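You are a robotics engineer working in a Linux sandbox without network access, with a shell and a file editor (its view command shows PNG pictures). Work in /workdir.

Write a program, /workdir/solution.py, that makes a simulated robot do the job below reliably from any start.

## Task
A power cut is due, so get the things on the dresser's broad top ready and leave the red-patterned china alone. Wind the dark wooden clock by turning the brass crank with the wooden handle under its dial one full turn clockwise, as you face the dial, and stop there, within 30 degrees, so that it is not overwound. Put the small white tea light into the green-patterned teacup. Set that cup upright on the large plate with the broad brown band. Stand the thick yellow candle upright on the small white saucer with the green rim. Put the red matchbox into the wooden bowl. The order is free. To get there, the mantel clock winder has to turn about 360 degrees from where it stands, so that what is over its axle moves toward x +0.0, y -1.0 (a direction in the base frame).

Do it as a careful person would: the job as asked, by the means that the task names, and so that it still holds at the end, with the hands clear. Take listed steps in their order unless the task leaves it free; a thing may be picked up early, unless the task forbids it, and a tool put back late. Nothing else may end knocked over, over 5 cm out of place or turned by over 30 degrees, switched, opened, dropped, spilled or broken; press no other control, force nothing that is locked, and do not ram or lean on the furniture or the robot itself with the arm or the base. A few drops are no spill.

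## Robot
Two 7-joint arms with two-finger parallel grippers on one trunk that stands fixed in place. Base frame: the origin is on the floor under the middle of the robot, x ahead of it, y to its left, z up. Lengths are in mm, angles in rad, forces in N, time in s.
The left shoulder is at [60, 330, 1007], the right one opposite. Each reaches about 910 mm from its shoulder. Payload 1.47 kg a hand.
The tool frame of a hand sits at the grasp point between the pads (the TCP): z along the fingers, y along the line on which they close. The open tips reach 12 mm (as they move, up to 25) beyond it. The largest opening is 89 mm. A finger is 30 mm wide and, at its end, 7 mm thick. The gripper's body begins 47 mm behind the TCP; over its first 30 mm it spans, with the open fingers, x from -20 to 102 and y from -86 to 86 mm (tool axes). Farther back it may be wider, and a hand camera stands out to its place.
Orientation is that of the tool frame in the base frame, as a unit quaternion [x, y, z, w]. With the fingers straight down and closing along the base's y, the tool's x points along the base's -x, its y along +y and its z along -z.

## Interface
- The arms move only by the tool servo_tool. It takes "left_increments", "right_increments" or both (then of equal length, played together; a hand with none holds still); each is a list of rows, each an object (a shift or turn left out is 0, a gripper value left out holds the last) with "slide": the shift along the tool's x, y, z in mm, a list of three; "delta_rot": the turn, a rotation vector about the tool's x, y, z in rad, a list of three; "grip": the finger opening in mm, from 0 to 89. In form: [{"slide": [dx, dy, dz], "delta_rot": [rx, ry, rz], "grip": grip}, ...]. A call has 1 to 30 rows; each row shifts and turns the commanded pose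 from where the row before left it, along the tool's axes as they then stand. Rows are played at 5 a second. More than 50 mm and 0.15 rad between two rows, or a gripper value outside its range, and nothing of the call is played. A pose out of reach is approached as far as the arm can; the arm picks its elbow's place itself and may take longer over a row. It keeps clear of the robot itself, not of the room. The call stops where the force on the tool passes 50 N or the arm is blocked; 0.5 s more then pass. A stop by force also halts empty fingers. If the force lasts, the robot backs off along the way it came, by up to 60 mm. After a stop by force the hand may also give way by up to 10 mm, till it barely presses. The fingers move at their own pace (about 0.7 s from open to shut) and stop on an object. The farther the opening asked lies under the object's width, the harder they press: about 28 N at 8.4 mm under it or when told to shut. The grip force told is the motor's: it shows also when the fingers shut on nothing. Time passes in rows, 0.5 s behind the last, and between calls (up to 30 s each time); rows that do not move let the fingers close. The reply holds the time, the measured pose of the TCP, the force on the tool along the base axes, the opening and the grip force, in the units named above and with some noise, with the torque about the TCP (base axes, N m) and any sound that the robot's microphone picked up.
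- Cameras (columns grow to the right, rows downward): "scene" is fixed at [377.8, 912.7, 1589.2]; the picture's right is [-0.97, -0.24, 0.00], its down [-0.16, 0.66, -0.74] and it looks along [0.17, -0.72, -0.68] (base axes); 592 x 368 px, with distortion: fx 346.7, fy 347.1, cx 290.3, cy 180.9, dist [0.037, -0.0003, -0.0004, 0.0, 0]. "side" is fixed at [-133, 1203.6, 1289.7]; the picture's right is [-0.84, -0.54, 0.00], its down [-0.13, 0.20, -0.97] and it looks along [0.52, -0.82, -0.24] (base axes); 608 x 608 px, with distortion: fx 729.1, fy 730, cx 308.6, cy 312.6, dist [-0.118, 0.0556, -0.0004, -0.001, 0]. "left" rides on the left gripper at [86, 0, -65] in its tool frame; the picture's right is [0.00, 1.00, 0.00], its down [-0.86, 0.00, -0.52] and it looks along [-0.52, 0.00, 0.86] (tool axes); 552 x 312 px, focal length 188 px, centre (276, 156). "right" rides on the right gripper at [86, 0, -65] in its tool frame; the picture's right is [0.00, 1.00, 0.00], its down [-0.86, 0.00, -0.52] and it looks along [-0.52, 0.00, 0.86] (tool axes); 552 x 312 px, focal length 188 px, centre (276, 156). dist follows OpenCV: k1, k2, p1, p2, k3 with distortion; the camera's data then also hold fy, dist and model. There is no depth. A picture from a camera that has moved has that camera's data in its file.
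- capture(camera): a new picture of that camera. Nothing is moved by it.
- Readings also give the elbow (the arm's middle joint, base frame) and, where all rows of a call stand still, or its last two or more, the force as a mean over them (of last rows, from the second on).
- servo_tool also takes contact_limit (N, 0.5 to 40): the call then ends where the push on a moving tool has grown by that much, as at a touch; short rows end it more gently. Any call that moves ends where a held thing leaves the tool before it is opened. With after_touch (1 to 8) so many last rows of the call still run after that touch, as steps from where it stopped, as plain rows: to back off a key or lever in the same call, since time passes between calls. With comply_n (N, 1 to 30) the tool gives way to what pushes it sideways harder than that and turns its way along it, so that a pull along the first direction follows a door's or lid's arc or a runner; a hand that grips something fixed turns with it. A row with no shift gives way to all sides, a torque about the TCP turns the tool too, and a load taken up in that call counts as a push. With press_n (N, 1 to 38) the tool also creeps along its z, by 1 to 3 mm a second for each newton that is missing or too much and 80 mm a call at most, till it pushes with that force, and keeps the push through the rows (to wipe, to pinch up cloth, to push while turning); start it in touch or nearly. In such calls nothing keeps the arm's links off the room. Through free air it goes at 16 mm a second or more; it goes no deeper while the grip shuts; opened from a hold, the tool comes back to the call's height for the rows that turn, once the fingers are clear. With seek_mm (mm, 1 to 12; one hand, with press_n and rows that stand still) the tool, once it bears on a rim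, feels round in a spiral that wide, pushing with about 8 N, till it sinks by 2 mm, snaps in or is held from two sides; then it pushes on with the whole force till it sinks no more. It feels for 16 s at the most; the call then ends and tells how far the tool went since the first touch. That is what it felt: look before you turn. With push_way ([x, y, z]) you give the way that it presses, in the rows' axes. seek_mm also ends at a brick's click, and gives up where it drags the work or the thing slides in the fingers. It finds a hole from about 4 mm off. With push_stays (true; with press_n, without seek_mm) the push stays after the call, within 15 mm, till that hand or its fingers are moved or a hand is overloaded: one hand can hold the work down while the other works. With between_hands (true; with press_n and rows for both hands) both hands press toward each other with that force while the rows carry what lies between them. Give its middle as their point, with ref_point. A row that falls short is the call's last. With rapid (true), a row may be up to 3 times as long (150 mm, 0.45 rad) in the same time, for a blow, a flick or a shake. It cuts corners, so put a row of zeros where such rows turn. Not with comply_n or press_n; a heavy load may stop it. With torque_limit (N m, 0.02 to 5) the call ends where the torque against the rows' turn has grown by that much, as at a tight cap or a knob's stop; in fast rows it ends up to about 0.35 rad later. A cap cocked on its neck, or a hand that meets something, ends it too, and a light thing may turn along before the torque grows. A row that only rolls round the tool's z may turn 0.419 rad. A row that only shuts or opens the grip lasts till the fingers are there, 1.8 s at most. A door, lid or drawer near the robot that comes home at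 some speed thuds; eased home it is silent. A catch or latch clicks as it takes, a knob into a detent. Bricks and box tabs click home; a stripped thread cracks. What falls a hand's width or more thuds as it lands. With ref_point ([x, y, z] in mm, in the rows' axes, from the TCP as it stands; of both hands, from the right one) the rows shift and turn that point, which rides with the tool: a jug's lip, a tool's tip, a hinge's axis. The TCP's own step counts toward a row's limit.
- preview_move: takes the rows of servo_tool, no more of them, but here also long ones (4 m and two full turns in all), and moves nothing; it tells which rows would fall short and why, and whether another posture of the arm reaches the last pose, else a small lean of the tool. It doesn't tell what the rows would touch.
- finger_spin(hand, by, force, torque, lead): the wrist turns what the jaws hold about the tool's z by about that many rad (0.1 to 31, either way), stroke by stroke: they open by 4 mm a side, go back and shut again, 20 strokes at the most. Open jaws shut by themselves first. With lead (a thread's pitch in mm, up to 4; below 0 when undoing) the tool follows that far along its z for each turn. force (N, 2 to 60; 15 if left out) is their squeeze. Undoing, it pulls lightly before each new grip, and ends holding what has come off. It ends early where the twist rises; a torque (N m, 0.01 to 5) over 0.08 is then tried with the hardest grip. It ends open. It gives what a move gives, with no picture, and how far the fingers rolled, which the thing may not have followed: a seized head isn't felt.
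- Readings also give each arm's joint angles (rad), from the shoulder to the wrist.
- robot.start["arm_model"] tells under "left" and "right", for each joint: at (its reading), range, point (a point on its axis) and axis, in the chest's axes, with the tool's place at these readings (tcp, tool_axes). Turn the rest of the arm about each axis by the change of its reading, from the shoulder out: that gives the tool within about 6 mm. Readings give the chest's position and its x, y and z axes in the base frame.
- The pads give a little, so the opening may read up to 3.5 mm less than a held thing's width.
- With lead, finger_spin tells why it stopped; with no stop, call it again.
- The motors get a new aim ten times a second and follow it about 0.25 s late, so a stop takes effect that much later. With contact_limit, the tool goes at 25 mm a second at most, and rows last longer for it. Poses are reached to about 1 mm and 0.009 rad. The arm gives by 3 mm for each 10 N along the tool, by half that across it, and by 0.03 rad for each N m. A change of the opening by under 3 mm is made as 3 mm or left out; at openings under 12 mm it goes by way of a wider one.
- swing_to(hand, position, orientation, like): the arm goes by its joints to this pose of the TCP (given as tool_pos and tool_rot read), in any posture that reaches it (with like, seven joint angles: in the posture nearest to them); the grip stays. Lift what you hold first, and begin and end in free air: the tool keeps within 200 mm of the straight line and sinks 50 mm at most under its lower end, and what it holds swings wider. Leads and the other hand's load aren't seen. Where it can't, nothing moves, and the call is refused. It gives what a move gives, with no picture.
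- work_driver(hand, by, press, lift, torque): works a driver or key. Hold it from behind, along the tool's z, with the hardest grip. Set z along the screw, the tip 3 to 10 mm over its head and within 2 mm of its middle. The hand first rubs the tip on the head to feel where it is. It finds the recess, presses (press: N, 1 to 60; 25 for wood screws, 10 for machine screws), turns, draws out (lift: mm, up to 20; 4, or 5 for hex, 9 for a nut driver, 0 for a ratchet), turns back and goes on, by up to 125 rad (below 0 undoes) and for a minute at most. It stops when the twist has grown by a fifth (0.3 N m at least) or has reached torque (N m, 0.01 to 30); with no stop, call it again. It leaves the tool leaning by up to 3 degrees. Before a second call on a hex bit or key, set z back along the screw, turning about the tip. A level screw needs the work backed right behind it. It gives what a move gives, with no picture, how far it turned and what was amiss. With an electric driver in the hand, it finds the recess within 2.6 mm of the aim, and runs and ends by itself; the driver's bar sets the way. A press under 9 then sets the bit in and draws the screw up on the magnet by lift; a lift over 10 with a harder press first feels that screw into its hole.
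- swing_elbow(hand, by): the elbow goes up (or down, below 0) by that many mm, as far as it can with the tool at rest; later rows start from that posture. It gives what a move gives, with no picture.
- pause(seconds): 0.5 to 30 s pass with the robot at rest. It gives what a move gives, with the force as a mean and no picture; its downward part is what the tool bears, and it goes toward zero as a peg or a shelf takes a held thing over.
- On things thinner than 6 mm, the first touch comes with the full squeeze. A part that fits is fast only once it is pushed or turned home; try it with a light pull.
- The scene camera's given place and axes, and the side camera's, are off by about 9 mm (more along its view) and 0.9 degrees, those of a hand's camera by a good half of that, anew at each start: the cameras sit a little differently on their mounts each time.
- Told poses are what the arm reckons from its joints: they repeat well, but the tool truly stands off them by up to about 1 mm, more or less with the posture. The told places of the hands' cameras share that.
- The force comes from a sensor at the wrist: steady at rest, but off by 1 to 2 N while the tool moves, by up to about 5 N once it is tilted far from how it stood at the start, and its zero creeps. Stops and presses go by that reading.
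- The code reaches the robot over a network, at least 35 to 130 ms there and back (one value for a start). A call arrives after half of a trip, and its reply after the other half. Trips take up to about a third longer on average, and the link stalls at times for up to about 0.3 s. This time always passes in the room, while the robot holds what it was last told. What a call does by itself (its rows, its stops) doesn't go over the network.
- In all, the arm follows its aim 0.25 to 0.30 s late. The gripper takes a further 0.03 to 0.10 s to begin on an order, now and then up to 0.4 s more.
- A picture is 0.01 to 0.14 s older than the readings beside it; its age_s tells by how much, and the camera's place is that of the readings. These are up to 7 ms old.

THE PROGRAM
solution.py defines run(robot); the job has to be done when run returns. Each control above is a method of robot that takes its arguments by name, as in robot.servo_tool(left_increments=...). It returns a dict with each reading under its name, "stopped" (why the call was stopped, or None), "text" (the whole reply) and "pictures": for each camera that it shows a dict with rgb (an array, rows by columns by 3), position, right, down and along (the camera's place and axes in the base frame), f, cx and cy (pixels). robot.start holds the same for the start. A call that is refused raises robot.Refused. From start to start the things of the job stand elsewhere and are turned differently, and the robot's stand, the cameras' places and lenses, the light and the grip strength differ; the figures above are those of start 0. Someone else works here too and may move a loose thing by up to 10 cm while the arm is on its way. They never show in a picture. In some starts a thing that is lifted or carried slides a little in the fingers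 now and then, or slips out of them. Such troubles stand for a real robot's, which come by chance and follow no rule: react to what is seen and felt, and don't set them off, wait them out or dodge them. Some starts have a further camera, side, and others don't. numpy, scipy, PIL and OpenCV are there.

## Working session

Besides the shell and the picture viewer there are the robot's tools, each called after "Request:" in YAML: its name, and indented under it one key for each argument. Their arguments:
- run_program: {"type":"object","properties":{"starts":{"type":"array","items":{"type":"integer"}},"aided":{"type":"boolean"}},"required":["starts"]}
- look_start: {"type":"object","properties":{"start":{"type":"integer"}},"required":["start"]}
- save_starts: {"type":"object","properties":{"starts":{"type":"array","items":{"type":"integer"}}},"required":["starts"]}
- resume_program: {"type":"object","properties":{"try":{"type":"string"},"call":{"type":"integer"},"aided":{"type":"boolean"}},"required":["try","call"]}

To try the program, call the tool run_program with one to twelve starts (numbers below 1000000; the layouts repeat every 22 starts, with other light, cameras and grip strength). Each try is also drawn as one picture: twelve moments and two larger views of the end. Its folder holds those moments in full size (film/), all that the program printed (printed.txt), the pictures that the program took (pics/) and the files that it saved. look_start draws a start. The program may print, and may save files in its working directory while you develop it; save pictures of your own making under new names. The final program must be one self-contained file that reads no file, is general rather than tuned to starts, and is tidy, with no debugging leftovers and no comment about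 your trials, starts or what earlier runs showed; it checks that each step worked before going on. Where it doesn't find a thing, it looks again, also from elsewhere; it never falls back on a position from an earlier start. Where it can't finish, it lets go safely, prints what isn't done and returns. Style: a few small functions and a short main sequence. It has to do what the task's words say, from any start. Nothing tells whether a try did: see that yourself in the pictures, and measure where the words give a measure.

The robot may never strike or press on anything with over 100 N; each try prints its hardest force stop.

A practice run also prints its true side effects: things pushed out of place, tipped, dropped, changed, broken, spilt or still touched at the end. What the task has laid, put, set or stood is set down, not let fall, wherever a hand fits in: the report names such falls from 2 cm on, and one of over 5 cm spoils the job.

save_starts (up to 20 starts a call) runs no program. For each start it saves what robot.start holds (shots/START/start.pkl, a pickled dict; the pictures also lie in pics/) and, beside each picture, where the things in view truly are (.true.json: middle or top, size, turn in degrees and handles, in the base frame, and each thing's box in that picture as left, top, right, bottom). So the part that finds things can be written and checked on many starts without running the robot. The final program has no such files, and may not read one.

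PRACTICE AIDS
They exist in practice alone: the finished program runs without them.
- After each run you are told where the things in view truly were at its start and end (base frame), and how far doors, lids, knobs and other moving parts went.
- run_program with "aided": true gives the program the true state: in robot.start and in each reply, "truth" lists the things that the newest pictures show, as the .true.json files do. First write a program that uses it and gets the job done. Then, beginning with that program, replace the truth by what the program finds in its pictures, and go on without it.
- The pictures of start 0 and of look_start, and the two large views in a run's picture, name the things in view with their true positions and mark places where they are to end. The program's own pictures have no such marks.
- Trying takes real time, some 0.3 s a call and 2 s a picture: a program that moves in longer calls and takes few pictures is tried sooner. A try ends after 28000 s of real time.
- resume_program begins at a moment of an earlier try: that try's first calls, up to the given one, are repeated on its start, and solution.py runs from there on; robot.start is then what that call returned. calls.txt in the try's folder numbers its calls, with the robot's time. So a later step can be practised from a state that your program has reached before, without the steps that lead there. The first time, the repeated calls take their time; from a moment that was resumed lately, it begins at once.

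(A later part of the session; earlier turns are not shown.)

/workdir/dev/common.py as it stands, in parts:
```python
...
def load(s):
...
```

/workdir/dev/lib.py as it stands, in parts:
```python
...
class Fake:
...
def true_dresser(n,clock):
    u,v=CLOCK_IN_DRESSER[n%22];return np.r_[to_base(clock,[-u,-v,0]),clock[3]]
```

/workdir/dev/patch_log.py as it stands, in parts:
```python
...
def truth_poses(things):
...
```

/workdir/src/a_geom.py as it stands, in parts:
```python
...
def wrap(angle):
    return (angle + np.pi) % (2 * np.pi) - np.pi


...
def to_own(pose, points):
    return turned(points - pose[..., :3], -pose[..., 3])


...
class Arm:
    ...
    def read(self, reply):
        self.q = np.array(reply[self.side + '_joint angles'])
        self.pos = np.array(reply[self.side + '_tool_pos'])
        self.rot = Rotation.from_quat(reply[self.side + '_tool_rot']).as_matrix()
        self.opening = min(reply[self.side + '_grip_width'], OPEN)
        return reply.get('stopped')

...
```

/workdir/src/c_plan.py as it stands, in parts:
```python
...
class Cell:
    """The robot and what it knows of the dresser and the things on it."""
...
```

```bash
cd /workdir && cat src/d_task.py
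```

```text
# ---------------------------------------------------------------- moving things

Job = namedtuple('Job', 'goal seat rise drops width height bite slack')
JOBS = {
    'tea light': Job('cup', seat=37, rise=76, drops=[0], width=38, height=13, bite=7, slack=4.5),
    'matchbox': Job('bowl', seat=8, rise=48, drops=[0, 5, 11, 18], width=37, height=13, bite=10, slack=10),
    'cup': Job('plate', seat=4, rise=30, drops=[0], width=75, height=57, bite=24, slack=14),
    'candle': Job('saucer', seat=4, rise=26, drops=[0], width=60, height=70, bite=20, slack=20),
}
TALL = ('cup', 'candle')
NEAR = {'plate': 35, 'saucer': 18, 'bowl': 48}
HEADINGS = np.radians(np.arange(-180, 180, 10))
TILTS = np.radians(np.arange(0, 61, 5))
BACK = 70
LIFT = 24


def hold_point(name, foot, rot, width):
    """Where the TCP is when fingers with these axes hold a thing that stands at foot."""
    job = JOBS[name]
    height = np.maximum(job.height, 3 + abs(rot[:, 2]) @ [15, 0, job.bite])
    return foot + np.outer(height, UP) - (fingertip(width) - job.bite)[:, None] * rot[:, :, 2]


def grasps(cell, arm, name, pose):
    """Ways to grasp a thing, with their (tilt, width); each visits the grasp, a pose drawn back and one lifted."""
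    job = JOBS[name]
    turn, tilt, short = grid(HEADINGS, TILTS, [0, 12] if name == 'matchbox' else [0]).T
    width, room, cost = job.width + 0 * turn, 26, tilt ** 2 + short / 12
    if name == 'matchbox':
        lengthwise = abs(np.sin(turn)) > 0.75
        askew = np.arcsin(abs(np.where(lengthwise, np.cos(turn), np.sin(turn))))
        width, room, cost = np.where(lengthwise, 60, 37), 24 + 38 * askew, cost + askew ** 2 * np.where(lengthwise, 25, 8) + short * lengthwise
    if name == 'cup':
        cost = cost + np.where(abs(np.sin(turn)) > 0.75, np.inf, np.sin(turn) ** 4)
    heading = turn + (pose[3] if name in ('matchbox', 'cup') else 0)
    rot = facing(heading, tilt)
    pos = hold_point(name, pose[:3] - short[:, None] * turned([1, 0, 0], heading), rot, width)
    found = cell.ways(arm, rot, [pos, pos - BACK * rot[:, :, 2], pos + LIFT * UP], cost, np.minimum(width + room, OPEN), [name])
    return [way._replace(option=(tilt[way.option], width[way.option])) for way in found]


def landings(cell, arm, name, spot, holds):
    """Ways to set a thing, held with one of these (tilt, width), on a spot of the dresser or, if None, on its goal."""
    job = JOBS[name]
    foot, rise, drops = (cell.poses[job.goal][:3] + job.seat * UP, job.rise, job.drops) if spot is None else (spot[:3], LIFT, [0])
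    heading, hold, drop = grid(HEADINGS, np.arange(len(holds)), drops).T
    tilt, width = np.array(holds)[hold.astype(int)].T
    rot = facing(heading, tilt)
    seated = hold_point(name, foot, rot, width)
    pos = seated + np.outer(drop, UP)
    cost = np.where(tilt > 0.36, np.inf, 8 * tilt ** 2) if spot is None and job.goal == 'cup' else (drop / 13) ** 2
    found = cell.ways(arm, rot, [pos, pos - BACK * rot[:, :, 2], seated + rise * UP], cost, width + job.slack, [name])
    return [way._replace(option=(tilt[way.option], width[way.option], drop[way.option])) for way in found]


def moves(cell, name, pose, spot):
    """The grasps of a thing at pose with which the same hand can also set it down."""
    found = []
    for arm in cell.arms:
        picks = grasps(cell, arm, name, pose)
        sets = landings(cell, arm, name, spot, sorted({pick.option for pick in picks})) if picks else []
        found += [pick._replace(cost=pick.cost + min(costs)) for pick in picks
                  if (costs := [way.cost for way in sets if way.option[:2] == pick.option])]
    return found


def free_spots(cell, name, near):
    """Bare places on the dresser, roomy ones near a point first."""
    spots = to_base(cell.poses['dresser'], grid(np.arange(70, 300, 50), np.arange(-400, 401, 50), [0]))
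    room = distances(spots + 8 * UP, cell.things([name])[2:]).min(1)
    order = np.argsort(np.linalg.norm(spots - near, axis=1) - 3 * np.minimum(room, 90))
    return [np.r_[spots[i], cell.poses['dresser'][3]] for i in order if room[i] > 48]


def plan_move(cell, name):
    """The best grasp and where it leads: to the goal (None), or to a spot from which that is easier to reach."""
    def cost(ways):
        return min([way.cost for way in ways], default=np.inf)
    pose, goal = cell.poses[name], cell.poses[JOBS[name].goal]
    first, via = moves(cell, name, pose, None), None
    total = cost(first)
    least = cost([way for arm in cell.arms for way in landings(cell, arm, name, None, grid(TILTS, [JOBS[name].width]))])
    for count, spot in enumerate(free_spots(cell, name, (pose[:3] + goal[:3]) / 2)[:20]):
        if total < least + 4 + count / 2 or np.isinf(least):
            break
        there = moves(cell, name, pose, spot)
        if there and (both := cost(there) + cost(moves(cell, name, spot, None)) + 1) < total:
            first, via, total = there, spot, both
    return best(first), via


def pick_up(cell, grasp, name):
    """Closes in on a thing, looking at it on the way, grips it and lifts it."""
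    arm, (tilt, width), target = grasp.arm, grasp.option, grasp.stops[0]
    cell.travel(grasp, 1)
    try:
        for back in (BACK, BACK / 2):
            target = target + cell.check(name, cell.snap(arm))
            if arm.slide(*(target - np.outer([back, back - BACK / 2], grasp.rot[:, 2])), step=6, contact_limit=4):
                cell.shunned.append(grasp.rot)
                raise Setback(f'the fingers met something beside the {name}')
        arm.grip(width - 12)
        if arm.opening < width - 8:
            cell.lost.add(name)
            raise Setback(f'the {name} was missed')
        if arm.opening > width + 6:
            cell.shunned.append(grasp.rot)
            raise Setback(f'the {name} is askew in the fingers')
        pose = cell.poses[name]
        arm.cargo = Cargo(name, (tilt, width), (to_base(pose, outline(name)) - arm.pos) @ arm.rot,
                          *np.vstack([pose[:3] - arm.pos, turned([1, 0, 0], pose[3]), UP]) @ arm.rot)
        with suppress(Setback):
            arm.slide(arm.pos + LIFT * UP, step=8)
        if name in TALL and arm.holds() and cell.has_slid(arm):
            cell.shunned.append(grasp.rot)
            arm.slide(target, step=3, contact_limit=3)
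            raise Setback(f'the {name} slid in the fingers')
    except Setback:
        arm.cargo = None
        arm.grip(grasp.opening)
        arm.slide(grasp.stops[1], step=12)
        raise


def aim(cell, landing, goal):
    """With the load over its goal, tells how far off the goal is. If the load hides it, looks from farther away."""
    view = cell.snap(landing.arm)
    if cell.share_in_sight(view, goal) < (0.6 if goal == 'cup' else 0.3):
        view = next(cell.looks([(cell.poses[goal][:3], 260)]), view)
        cell.travel(landing, 2)
    return cell.check(goal, view)


def release(cell, arm, opening):
    cell.poses[arm.cargo.name], arm.cargo = arm.cargo_pose(), None
    arm.grip(opening)


def set_down(cell, arm, spot):
    """Lowers the load on a spot of the dresser or, if None, on its goal, lets go and looks at the result."""
    name, goal = arm.cargo.name, JOBS[arm.cargo.name].goal if spot is None else None
    cell.seek(goal)
    landing = best(landings(cell, arm, name, spot, [arm.cargo.hold]))
    cell.travel(landing, 2)
    target, back, above = landing.stops + (aim(cell, landing, goal) if goal else 0)
    arm.slide(above)
    arm.slide(target - (0 if goal == 'cup' or landing.option[2] else 10) * UP, step=3, contact_limit=3)
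    if not arm.holds() or (arm.pos[2] > target[2] + 16 and name not in TALL):
        cell.shunned.append(landing.rot)
        arm.slide(above)
        raise Setback(f'the {name} did not come down as planned')
    release(cell, arm, landing.opening)
    if goal == 'cup':
        arm.grip(28)
    arm.slide(arm.pos + back - target, step=12)
    cell.fallen.discard(name)
    view = cell.snap(arm)
    if not (goal == 'cup' and cell.look_into_cup(view)):
        with suppress(Setback):
            cell.check(name, view)


def deliver(cell, arm, spot):
    """Sets the load down as planned or else on a bare place; at worst, lowers it where it is until it touches."""
    name = arm.cargo.name
    for place in [spot] * 3 + free_spots(cell, name, arm.pos)[:15]:
        if arm.cargo and arm.holds():
            with reported(name):
                set_down(cell, arm, place)
    if arm.cargo:
        print(f'{name}: ' + ('no place to set it down' if arm.holds() else 'slipped out of the fingers'))
        cell.lost.add(name)
        cell.fallen.add(name)
        if arm.holds():
            with suppress(Setback):
                arm.slide(arm.pos + (TOP - 10 - arm.cargo_pose()[2]) * UP, step=5, contact_limit=3)
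        release(cell, arm, arm.opening + 8 * arm.holds())
        cell.poses[name] = cell.seated(name, cell.poses[name])


def is_done(cell, name):
    goal = JOBS[name].goal
    if goal == 'cup':
        return name not in cell.poses
    return name not in cell.lost and np.linalg.norm((cell.poses[name] - cell.poses[goal])[:2]) < NEAR[goal]


def attempt(cell, name):
    """Finds a thing and its goal if they are lost, and moves it. One that has fallen is set down anew, even on its goal."""
    job, goal = JOBS[name], JOBS[name].goal
    cell.seek(goal)
    if goal == 'cup' and name in cell.lost:
        with suppress(Setback):
            if cell.look_into_cup(cell.look_at(cell.poses[goal][:3], 0, 210, 0.4)):
                return
    cell.seek(name)
    if distances(cell.poses[goal][:3] + (job.seat + 20) * UP, cell.things([name, goal])).min() < 20:
        raise Setback(f'the {goal} is not free')
    if name in cell.fallen or not is_done(cell, name):
        grasp, spot = plan_move(cell, name)
        pick_up(cell, grasp, name)
        deliver(cell, grasp.arm, spot)


def put(cell, name):
    """Brings a thing to its goal, starting over after a setback; tells whether it is there."""
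    cell.shunned, searches = [], 0
    for _ in range(9):
        if name not in cell.poses or (is_done(cell, name) and name not in cell.fallen) or searches > 1:
            break
        was_lost = set(cell.lost)
        with reported(name):
            attempt(cell, name)
        searches += bool(was_lost & cell.lost & {name, JOBS[name].goal})
    return is_done(cell, name)


# ---------------------------------------------------------------- winding

PADDLE = 14


def pusher(clock, rot, angle):
    """Where the TCP is when the fingertips, with each of these tool axes, lie just behind the handle."""
    ahead = turned([0, np.cos(angle), np.sin(angle)], clock[3])
    behind = HANDLE + abs(ahead @ rot) @ [15, PADDLE / 2 + 7, 11]
    return to_base(clock, handle_at(angle, -73)) - np.outer(behind, ahead) - (fingertip(PADDLE) - 12) * rot[:, :, 2]


def handle_gap(clock, pos, rot, angle):
    balls = to_own(clock, hand_balls(pos, rot, PADDLE))
    return (np.linalg.norm(balls - handle_at(angle, balls[..., 0].clip(-86, 0)), axis=2) - HAND[:, 3]).min(1) - HANDLE


def strokes(cell, start, end):
    """Ways to push the handle from one angle to another; each begins drawn back and ends backed off."""
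    clock = cell.poses['clock']
    turn, tilt = grid(np.radians(np.arange(-100, 101, 10)), np.radians(np.arange(16, 81, 8))).T
    rot, angles = facing(clock[3] + turn, tilt), np.linspace(start, end, int((end - start) / 0.5) + 2)
    pushing = [pusher(clock, rot, angle) for angle in angles]
    enter, leave = pusher(clock, rot, start - 0.4), pusher(clock, rot, end - 0.25)
    overlap = -np.min([handle_gap(clock, pos, rot, angle) for pos, angle in zip(pushing, angles)], 0)
    passing = np.min([handle_gap(clock, pos - back * rot[:, :, 2], rot, angle) for back in range(0, 61, 20)
                      for pos, angle in ((enter, start), (leave, end))], 0)
    cost = np.where((overlap < 5) & (passing > 1), (overlap.clip(0) / 4) ** 2 + 3 / passing.clip(1), np.inf)
    stops = [enter - 75 * rot[:, :, 2], enter, *pushing, leave, leave - 75 * rot[:, :, 2]]
    return [way for arm in cell.arms for way in cell.ways(arm, rot, stops, cost, PADDLE, ['crank'])]


def plan_stroke(cell, start, goal):
    """The longest easy stroke toward the goal angle, at most half a turn, and where it ends."""
    options = []
    for end in {goal if goal - start < arc + 0.1 else min(start + arc, goal - 0.6) for arc in np.arange(0.5, 3.4, 0.4)}:
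        options += [way._replace(cost=way.cost + 2 * (min(goal, start + 3.3) - end), option=end) for way in strokes(cell, start, end)]
    return best(options)


def push(cell, stroke, start):
    """Pushes the handle round with the fingertips and draws them back."""
    arm, rot, end, clock = stroke.arm, stroke.rot[None], stroke.option, cell.poses['clock']
    angles = np.linspace(start - 0.4, end, int((end - start) / 0.12) + 4)
    path = np.array([pusher(clock, rot, angle)[0] for angle in angles])
    cell.travel(stroke, 0)
    try:
        stopped = arm.slide(stroke.stops[0], path[0], step=6, contact_limit=4)
        if not stopped:
            stopped = arm.slide(*path[1:], contact_limit=10)
            reached = angles[np.linalg.norm(path - arm.pos, axis=1).argmin()]
            arm.slide(pusher(clock, rot, reached - 0.25)[0], step=4)
    finally:
        arm.slide(arm.pos - 75 * stroke.rot[:, 2], step=12)
    if stopped:
        raise Setback('the fingers were stopped')


def wind(cell):
    """Turns the crank once round, looking at it after each stroke; tells whether it stands where it should."""
    angle, cell.shunned = cell.read_crank(0), []
    goal = angle + 2 * np.pi
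    for _ in range(10):
        if angle > goal - 0.25:
            break
        stroke = plan_stroke(cell, angle, goal - 0.05)
        with reported('clock'):
            push(cell, stroke, angle)
        before, angle = angle, cell.read_crank((angle + stroke.option) / 2)
        if angle < before + 0.2:
            cell.shunned.append(stroke.rot)
    return abs(angle - goal) < 0.5


def run(robot):
    cell, undone = Cell(robot), [*JOBS, 'clock']
    with reported('dresser'):
        cell.survey()
        undone = [name for name in JOBS if not put(cell, name)] + ['clock']
        with reported('clock'):
            if wind(cell):
                undone.pop()
        cell.refresh(cell.overlook())
        undone = [name for name in JOBS if not put(cell, name)] + [name for name in undone if name not in JOBS]
    for arm in cell.arms:
        with reported(arm.side + ' arm'):
            cell.rest(arm)
    print('Not done: ' + ', '.join(undone) if undone else 'All done.')
```

```bash
cd /workdir && cat dev/lib.py dev/common.py dev/disp.py dev/patch_log.py; ls shots | head -50 | tr '\n' ' '; nproc
```

```text
import sys,glob,time,pickle,json
_src=''.join(open(f).read() for f in sorted(glob.glob('/workdir/src/[a-e]_*.py')))
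exec(compile(_src,'core','exec'))
import common
class Fake:
    class Refused(Exception):pass
    def __init__(s,st): s.start=st
CLOCK_IN_DRESSER={0:(45,330),1:(45,334.5),2:(45,382.5),3:(13,280),4:(132,280),5:(45,396),6:(45,340),7:(45,314.5),8:(102,280),9:(45,340),10:(45,368),11:(45,355),12:(45,247),13:(45,357),14:(81,280),15:(10,280),16:(85,280),17:(91,280),18:(45,342),19:(45,346),20:(45,243),21:(95,280)}
def true_dresser(n,clock):
    u,v=CLOCK_IN_DRESSER[n%22];return np.r_[to_base(clock,[-u,-v,0]),clock[3]]
import pickle,json,glob,numpy as np,cv2
def load(s):
    st=pickle.load(open(f'/workdir/shots/{s}/start.pkl','rb'))
    T={};A=[]
    for f in glob.glob(f'/workdir/shots/{s}/pics/*.true.json'):
        for t in json.load(open(f))['things']:
            A.append(t)
            if t['centre'][2]<1100: T[t['name']]=t
    w=T['mantel clock winder']
    a=np.array(w['axis'],float);a/=np.linalg.norm(a)
    R=np.array([a,np.cross([0,0,1],a),[0,0,1]]).T
    o=np.array(w['pivot'],float);o[2]=0
    return st,T,A,o,R
def proj(p,P):
    P=np.atleast_2d(P)-p['position']
    z=P@p['along'];x=P@p['right']/z;y=P@p['down']/z
    if 'dist' in p:
        k1,k2,p1,p2,k3=p['dist'];r=x*x+y*y
        g=1+k1*r+k2*r*r+k3*r**3
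        x,y=x*g+2*p1*x*y+p2*(r+2*x*x),y*g+p1*(r+2*y*y)+2*p2*x*y
    return np.c_[p['cx']+p['f']*x,p['cy']+p.get('fy',p['f'])*y],z
def ray(p,uv):
    uv=np.atleast_2d(np.array(uv,float))
    K=np.array([[p['f'],0,p['cx']],[0,p.get('fy',p['f']),p['cy']],[0,0,1]])
    xy=cv2.undistortPoints(uv[:,None],K,np.array(p.get('dist',[0]*5),float))[:,0]
    d=xy[:,:1]*p['right']+xy[:,1:]*p['down']+p['along']
    return d/np.linalg.norm(d,axis=1)[:,None]
from data import *
def cell_of(n):
    st,T,A,o,R=common.load(n);P=truth_poses(T.values())
    c=Cell.__new__(Cell);rob=Fake(st);c.arms=[Arm(rob,'left'),Arm(rob,'right')];c.rests={};c.shunned=[];c.lost=set();c.fallen=set()
    c.poses={'dresser':true_dresser(n,P['clock'])};c.poses.update({k:v for k,v in P.items() if k!='crank'});c.poses['crank']=c.poses['clock']
    V=pickle.load(open('V.pkl','rb'))
    if n in V:c.poses['vase']=V[n]
    for arm in c.arms:
        heading=np.radians(np.arange(-75,76,15));spots=arm.shoulder+turned([230,0,230],heading)
        c.rests[arm]=best(c.ways(arm,facing(heading,0*heading),[spots],abs(heading+1.05*arm.sense))).postures[0];arm.q=c.rests[arm]
    return c
if __name__=='__main__':
  rg=np.random.default_rng(int(sys.argv[1]))
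  for n in map(int,sys.argv[3:]):
    c=cell_of(n);out=[]
    if 'vase' not in c.poses:out.append('NOVASE')
    for name in JOBS:
        p0=c.poses[name].copy();k=0;res=''
        for t in range(200):
            if k>=int(sys.argv[2]) or name=='cup':break
            p=p0.copy();p[:3]+=turned([rg.uniform(50,100),0,0],rg.uniform(0,6.3));p[3]+=rg.normal(0,.15)
            pts=to_base(p,outline(name));uv=to_own(c.poses['dresser'],pts)
            if uv[:,0].min()<15 or abs(uv[:,1]).max()>485 or distances(pts+UP*(pts[:,2:]<903)*4,c.things([name])[2:]).min()<8:continue
            c.poses[name]=p;k+=1
            try:
                g,spot=plan_move(c,name);res+=('r' if spot is not None else '.') if g.cost<8 else 'H'
            except Setback:
                res+=f' X{to_own(c.poses["dresser"],p[:3])[:2].round().astype(int).tolist()}g{distances(pts,c.things([name])[2:]).min():.0f} '
        out.append(name[:3]+' '+res)
        c.poses[name]=np.r_[c.poses[JOBS[name].goal][:3]+JOBS[name].seat*UP,p0[3]]
        if name=='tea light':del c.poses[name]
    print(n,' | '.join(out),flush=True)


# ---- dev only
import pickle, time
NAMES={'tea light':'tea light','teacup':'cup','saucer':'saucer','brown-rimmed plate':'plate','candle':'candle','matchbox':'matchbox','wooden dish':'bowl','pencil vase':'vase'}
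def truth_poses(things):
    out={}
    for t in things:
        if t['centre'][2]>1100: continue
        if t['name']=='mantel clock winder':
            out['clock']=np.r_[t['pivot'][:2],TOP,np.arctan2(t['axis'][1],t['axis'][0])]; out['crank']=np.radians(t['now'])
        elif t['name'] in NAMES:
            p=np.r_[t['centre'][:2],t['foot_top_z'][0],np.radians(t['yaw'])]
            if t['name']=='teacup': p[:3]=to_base(p,[-13,0,0])
            out[NAMES[t['name']]]=p
    return out
class Rec:
    def __init__(s,robot):
        s.robot=robot;s.start=robot.start;s.Refused=robot.Refused;s.log=[];s.truth=truth_poses(robot.start.get('truth',[]));s.t0=time.time()
    def __getattr__(s,name):
        def call(**k):
            r=getattr(s.robot,name)(**k);s.log.append((name,k,r));s.truth.update(truth_poses(r.get('truth') or []))
            if name=='swing_to':
                e=np.array(r[k['hand']+'_joint angles'])-k['like']
                if abs(e[[1,3,4,5,6]]).max()>.2: print('   swing off',e.round(2))
            if r.get('stopped') and not (k.get('contact_limit')==3): print('   stop',len(s.log),name,k.get('contact_limit'),r['stopped'][:110])
            return r
        return call
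_find=Cell.find;_read=Cell.read_crank;_locate=Cell.locate;_release=release;_plan=plan_move
def locate(self,*a):
    self.last=_locate(self,*a);return self.last
def find(self,name,views,reach=None,look=None,glare=0):
    ok=_find(self,name,views,reach,look,glare);T=self.robot.truth.get(name);e=self.last[0]-(T if T is not None else self.last[0])
    d=np.linalg.norm(e[:2]);least=(look or LOOKS[name]).least
    if name=='cup' and T is not None and ok and abs(wrap(self.poses[name][3]-T[3]))>.2:print('   handle off',len(self.robot.log),round(np.degrees(wrap(self.poses[name][3]-T[3]))))
    if not ok or d>(4.5 if len(views)==1 else 12) or self.last[1]<least+.04:print('   find',len(self.robot.log),name,len(views),reach,ok,'err',e[:3].round().tolist(),'score',round(self.last[1],2))
    return ok
def read_crank(self,expected):
    a=_read(self,expected);t=self.robot.truth.get('crank',0)
    if abs(a-t)>.12:print('   crank',round(np.degrees(a)),round(np.degrees(t)))
    return a
def plan_move(cell,name):
    g,spot=_plan(cell,name)
    if g.cost>4 or spot is not None:print('   plan',len(cell.robot.log),name,g.arm.side,round(np.degrees(g.option[0])),g.option[1],round(g.cost,1),'relay'*(spot is not None))
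    return g,spot
_share=Cell.share_in_sight
def share(self,view,name):
    r=_share(self,view,name)
    if name=='cup':
        p,sc=_locate(self,name,[view],120)
        if r<.65 or sc<1.42 or np.linalg.norm((p-self.robot.truth.get(name,p))[:2])>3.5:print('   cup share',len(self.robot.log),round(r,2),'err',(p-self.robot.truth.get(name,p))[:2].round(1),round(sc,2))
    return r
Cell.share_in_sight=share
Cell.find=find;Cell.read_crank=read_crank;Cell.locate=locate
CELL=[];_init=Cell.__init__
def init(self,r):
    CELL.append(self);_init(self,r)
Cell.__init__=init
_run=run
def run(robot):
    rec=Rec(robot)
    try:_run(rec);rec.capture(camera='scene')
    finally:
        print('calls',len(rec.log),'real',round(time.time()-rec.t0),'cpu',round(time.process_time()))
        pickle.dump({k:c.tilt for k,c in CELL[0].cameras.items()},open('tilt.pkl','wb'))
        pickle.dump((robot.start,rec.log),open('log.pkl','wb'))
0 1 10 11 12 13 14 15 16 17 18 19 2 20 21 22 23 3 4 44 5 5000 5001 5002 5003 5004 5005 5006 5007 5008 5009 5010 5011 5012 5013 5014 5015 5016 5017 5018 5019 6 7 8 9 2
```

```bash
cd /workdir/dev && cat data.py | head -40; cat > dres.py <<'EOF'
from data import *
for n in map(int,sys.argv[1:]):
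    try: st,T,A,o,R=common.load(n)
    except Exception as e: print(n,'noload',e);continue
    P=truth_poses(T.values());t=time.time()
    c=Cell(Fake(st));d=true_dresser(n,P['clock'])
    e=to_own(d,c.poses['dresser'][:3])
    print(n,n%22,list(st['pictures']),'err',e[:2].round(),round(np.degrees(wrap(c.poses['dresser'][3]-d[3])),1),round(time.time()-t,1),flush=True)
EOF
python dres.py $(seq 5000 5019)
```

```text
from lib import *
import lib,copy
np.set_printoptions(suppress=True,linewidth=200)
_p=open('/workdir/dev/patch_aided.py').read();exec(_p[:_p.index('class Rec')])
def shots(run):
    """yields (index, picture, arms, owner, truth, held)"""
    st,log=pickle.load(open(f'/workdir/runs/{run}/log.pkl','rb'))
    rob=Fake(st);arms=[Arm(rob,'left'),Arm(rob,'right')];T=truth_poses(st.get('truth') or []);force={'left':0,'right':0};out=[]
    def add(i,cam,p):
        A=[copy.copy(a) for a in arms];own={'left':A[0],'right':A[1]}.get(cam);held=None
        if own and force[cam]>8 and own.opening>20 and T:
            held=min(('tea light','matchbox','cup','candle'),key=lambda n:np.linalg.norm(T[n][:3]+[0,0,JOBS[n].height]-own.pos)+(30 if abs(JOBS[n].width-own.opening)>6 and n!='matchbox' else 0))
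        out.append(dict(i=i,cam=cam,pic=p,arms=A,own=own,T=dict(T),held=held))
    for cam,p in st['pictures'].items(): add(0,cam,p)
    for i,(n,k,r) in enumerate(log,1):
        T.update(truth_poses(r.get('truth') or []))
        if n=='capture': add(i,k['camera'],r['pictures'][k['camera']])
        else:
            for a in arms:a.read(r);force[a.side]=r[a.side+'_finger_force']
    first={}
    for s in out:
        for k,v in s['T'].items(): first.setdefault(k,v)
    for s in out: s['T']={**first,**s['T']}
    return out
RUNS=sorted(f.split('/')[-2] for f in glob.glob('/workdir/runs/01*/log.pkl'))
import os
class FixedCam:
    def __init__(s,arm,off,woods):s.arm=arm;s.offset=off;s.tilt=np.eye(3);s.woods=list(woods)
    def learn(s,*a):pass
def views(run,keep=lambda s:True):
    S=shots(run);cams={};f=f'/workdir/dev/cache/{run}.pkl';offs=pickle.load(open(f,'rb')) if os.path.exists(f) else None
    for j,s in enumerate(S):
        a=s['own'];cam=None
        if a and s['held']:
            n=s['held'];a.cargo=Cargo(n,0,(to_base(s['T'][n],outline(n))-a.pos)@a.rot,0,0,0)
        if offs is None:
            if a:
                if s['cam'] not in cams:cams[s['cam']]=Camera(a,s['pic'])
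                cams[s['cam']].arm=a
            s['v']=View(s['pic'],s['arms'],cams.get(s['cam']))
5000 6 ['scene', 'right', 'left', 'side'] err [ -1. -16.] 1.0 4.0
5001 7 ['scene', 'right', 'left', 'side'] err [11. -7.] 0.5 3.9
5002 8 ['scene', 'right', 'left', 'side'] err [-6.  5.] -0.8 4.1
5003 9 ['scene', 'right', 'left', 'side'] err [ 5. -3.] -0.1 4.1
5004 10 ['scene', 'right', 'left', 'side'] err [-1. -5.] 0.3 4.0
5005 11 ['scene', 'right', 'left', 'side'] err [-1.  1.] -0.2 3.7
5006 12 ['scene', 'right', 'left', 'side'] err [ 3. -4.] 0.3 3.6
5007 13 ['scene', 'right', 'left', 'side'] err [17. -4.] -2.5 3.7
5008 14 ['scene', 'right', 'left', 'side'] err [3. 2.] 0.1 3.8
5009 15 ['scene', 'right', 'left', 'side'] err [ 0. -4.] 0.7 3.6
5010 16 ['scene', 'right', 'left', 'side'] err [ 3. -2.] -0.2 3.8
5011 17 ['scene', 'right', 'left', 'side'] err [10.  6.] -0.9 3.8
5012 18 ['scene', 'right', 'left', 'side'] err [ 16. -11.] -1.2 4.1
5013 19 ['scene', 'right', 'left', 'side'] err [-1.  3.] -1.0 3.9
5014 20 ['scene', 'right', 'left', 'side'] err [33.  6.] -4.9 3.5
5015 21 ['scene', 'right', 'left', 'side'] err [10.  9.] -0.8 3.6
5016 0 ['scene', 'right', 'left', 'side'] err [1. 5.] -0.4 3.4
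5017 1 ['scene', 'right', 'left', 'side'] err [2. 2.] 0.3 3.4
5018 2 ['scene', 'right', 'left', 'side'] err [ -4. -12.] 0.2 3.4
5019 3 ['scene', 'right', 'left', 'side'] err [-13.   9.] -0.0 3.5
```

```bash
cd /workdir/dev && cat > dres.py <<'EOF'
from data import *
drop=sys.argv[1]
for n in map(int,sys.argv[2:]):
    try: st,T,A,o,R=common.load(n)
    except Exception as e: print(n,'noload',e);continue
    P=truth_poses(T.values());t=time.time()
    had=list(st['pictures']);st['pictures'].pop(drop,None)
    c=Cell(Fake(st));d=true_dresser(n,P['clock'])
    e=to_own(d,c.poses['dresser'][:3])
    print(n,n%22,len(had),'err',e[:2].round(),round(np.degrees(wrap(c.poses['dresser'][3]-d[3])),1),end=' | ',flush=True)
EOF
(python dres.py side $(seq 5000 5019) > /tmp/d1.txt &  python dres.py side $(seq 0 23) > /tmp/d2.txt; wait); cat /tmp/d1.txt; echo; cat /tmp/d2.txt; echo; for d in /workdir/runs/*; do ls $d/pics 2>/dev/null | grep -c '^000_side.png'; done | sort | uniq -c
```

```text
5000 6 4 err [  0. -12.] 0.5 | 5001 7 4 err [ 0. -8.] 0.9 | 5002 8 4 err [ 2. -1.] 0.1 | 5003 9 4 err [ 4. -4.] -0.3 | 5004 10 4 err [17. 26.] -0.4 | 5005 11 4 err [-1. -2.] -0.3 | 5006 12 4 err [ 1. -5.] 1.0 | 5007 13 4 err [ 6. -1.] -0.6 | 5008 14 4 err [-2.  0.] 0.5 | 5009 15 4 err [ 7. -2.] 0.3 | 5010 16 4 err [2. 6.] -0.9 | 5011 17 4 err [ 0. -8.] 0.3 | 5012 18 4 err [15. -7.] -1.8 | 5013 19 4 err [22. 19.] 0.6 | 5014 20 4 err [  3. -18.] -0.6 | 5015 21 4 err [ 3. 12.] -1.6 | 5016 0 4 err [-2. -1.] 0.1 | 5017 1 4 err [3. 3.] 0.1 | 5018 2 4 err [ -4. -11.] 0.3 | 5019 3 4 err [-4. -1.] -0.3 | 
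0 0 4 err [ 2. -1.] -0.0 | 1 1 4 err [ 2. -4.] 0.7 | 2 2 4 err [-6. -4.] 1.2 | 3 3 4 err [  9. -11.] -0.3 | 4 4 4 err [ 1. -4.] -0.1 | 5 5 4 err [ 10. -18.] 1.2 | 6 6 4 err [ -2. -10.] 1.3 | 7 7 4 err [  1. -13.] 0.4 | 8 8 4 err [ 8. -7.] 0.0 | 9 9 4 err [-1. -3.] 0.5 | 10 10 4 err [-1.  8.] -0.6 | 11 11 4 err [2. 3.] -0.2 | 12 12 4 err [-2. -5.] 0.2 | 13 13 4 err [ 5. -8.] -0.6 | 14 14 4 err [-5.  9.] -0.5 | 15 15 4 err [-3.  5.] -0.8 | 16 16 4 err [-4.  6.] -0.9 | 17 17 4 err [-2.  4.] -0.0 | 18 18 4 err [ 8. -6.] -0.7 | 19 19 4 err [-11.  -7.] -1.8 | 20 20 4 err [ 13. -13.] -0.2 | 21 21 4 err [1. 1.] -0.8 | 22 0 4 err [-1. -0.] 0.2 | 23 1 4 err [ -4. -13.] 1.8 | 
     87 1
```

```bash
cd /workdir/dev && python - <<'EOF'
import numpy as np, scipy
from scipy.spatial.transform import Rotation
print(scipy.__version__, np.__version__, np.random.default_rng(0).integers(0,size=0))
try: print(Rotation.from_rotvec(np.zeros((0,3))).as_matrix().shape)
except Exception as e: print('ERR',e)
EOF
cp -r /workdir/src /workdir/dev/src_024
cat > replay.py <<'EOF'
"""replays logged runs against a built program and compares the calls"""
import sys,pickle,numpy as np,time,glob
def flat(x):
    if isinstance(x,dict):return [v for k in sorted(x) for v in [k]+flat(x[k])]
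    if isinstance(x,(list,tuple)):return [v for y in x for v in flat(y)]
    return [x]
class Diverged(BaseException):pass
class R:
    class Refused(Exception):pass
    def __init__(s,st,log):s.start=st;s.log=log;s.i=0
    def __getattr__(s,name):
        def call(**k):
            n,kk,r=s.log[s.i];a,b=flat(k),flat(kk)
            if n!=name or len(a)!=len(b) or any((x!=y if isinstance(x,str) else abs(x-y)>1e-3) for x,y in zip(a,b)):raise Diverged(s.i,n,name,str(k)[:200],str(kk)[:200])
            s.i+=1;return r
        return call
src=''.join(open(f).read() for f in sorted(glob.glob('/workdir/src/[a-e]_*.py')))
for run in sys.argv[1:]:
    g={};exec(compile(src,'sol','exec'),g)
    st,log=pickle.load(open(f'/workdir/runs/{run}/log.pkl','rb'));r=R(st,log);t=time.time()
    try:g['run'](r);print(run,'same',r.i,len(log),round(time.time()-t),flush=True)
    except Diverged as d:print(run,'DIVERGED',d.args,flush=True)
EOF
ls /workdir/runs | grep ^024; python replay.py 024_start65
```

```text
1.16.1 2.3.5 []
(0, 3, 3)
024_start65
024_start67
024_start68
024_start69
024_start70
024_start71
024_start72
024_start73
024_start74
024_start75
024_start76
024_start77
candle: the saucer is not where it was
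All done.
024_start65 same 159 160 61
```

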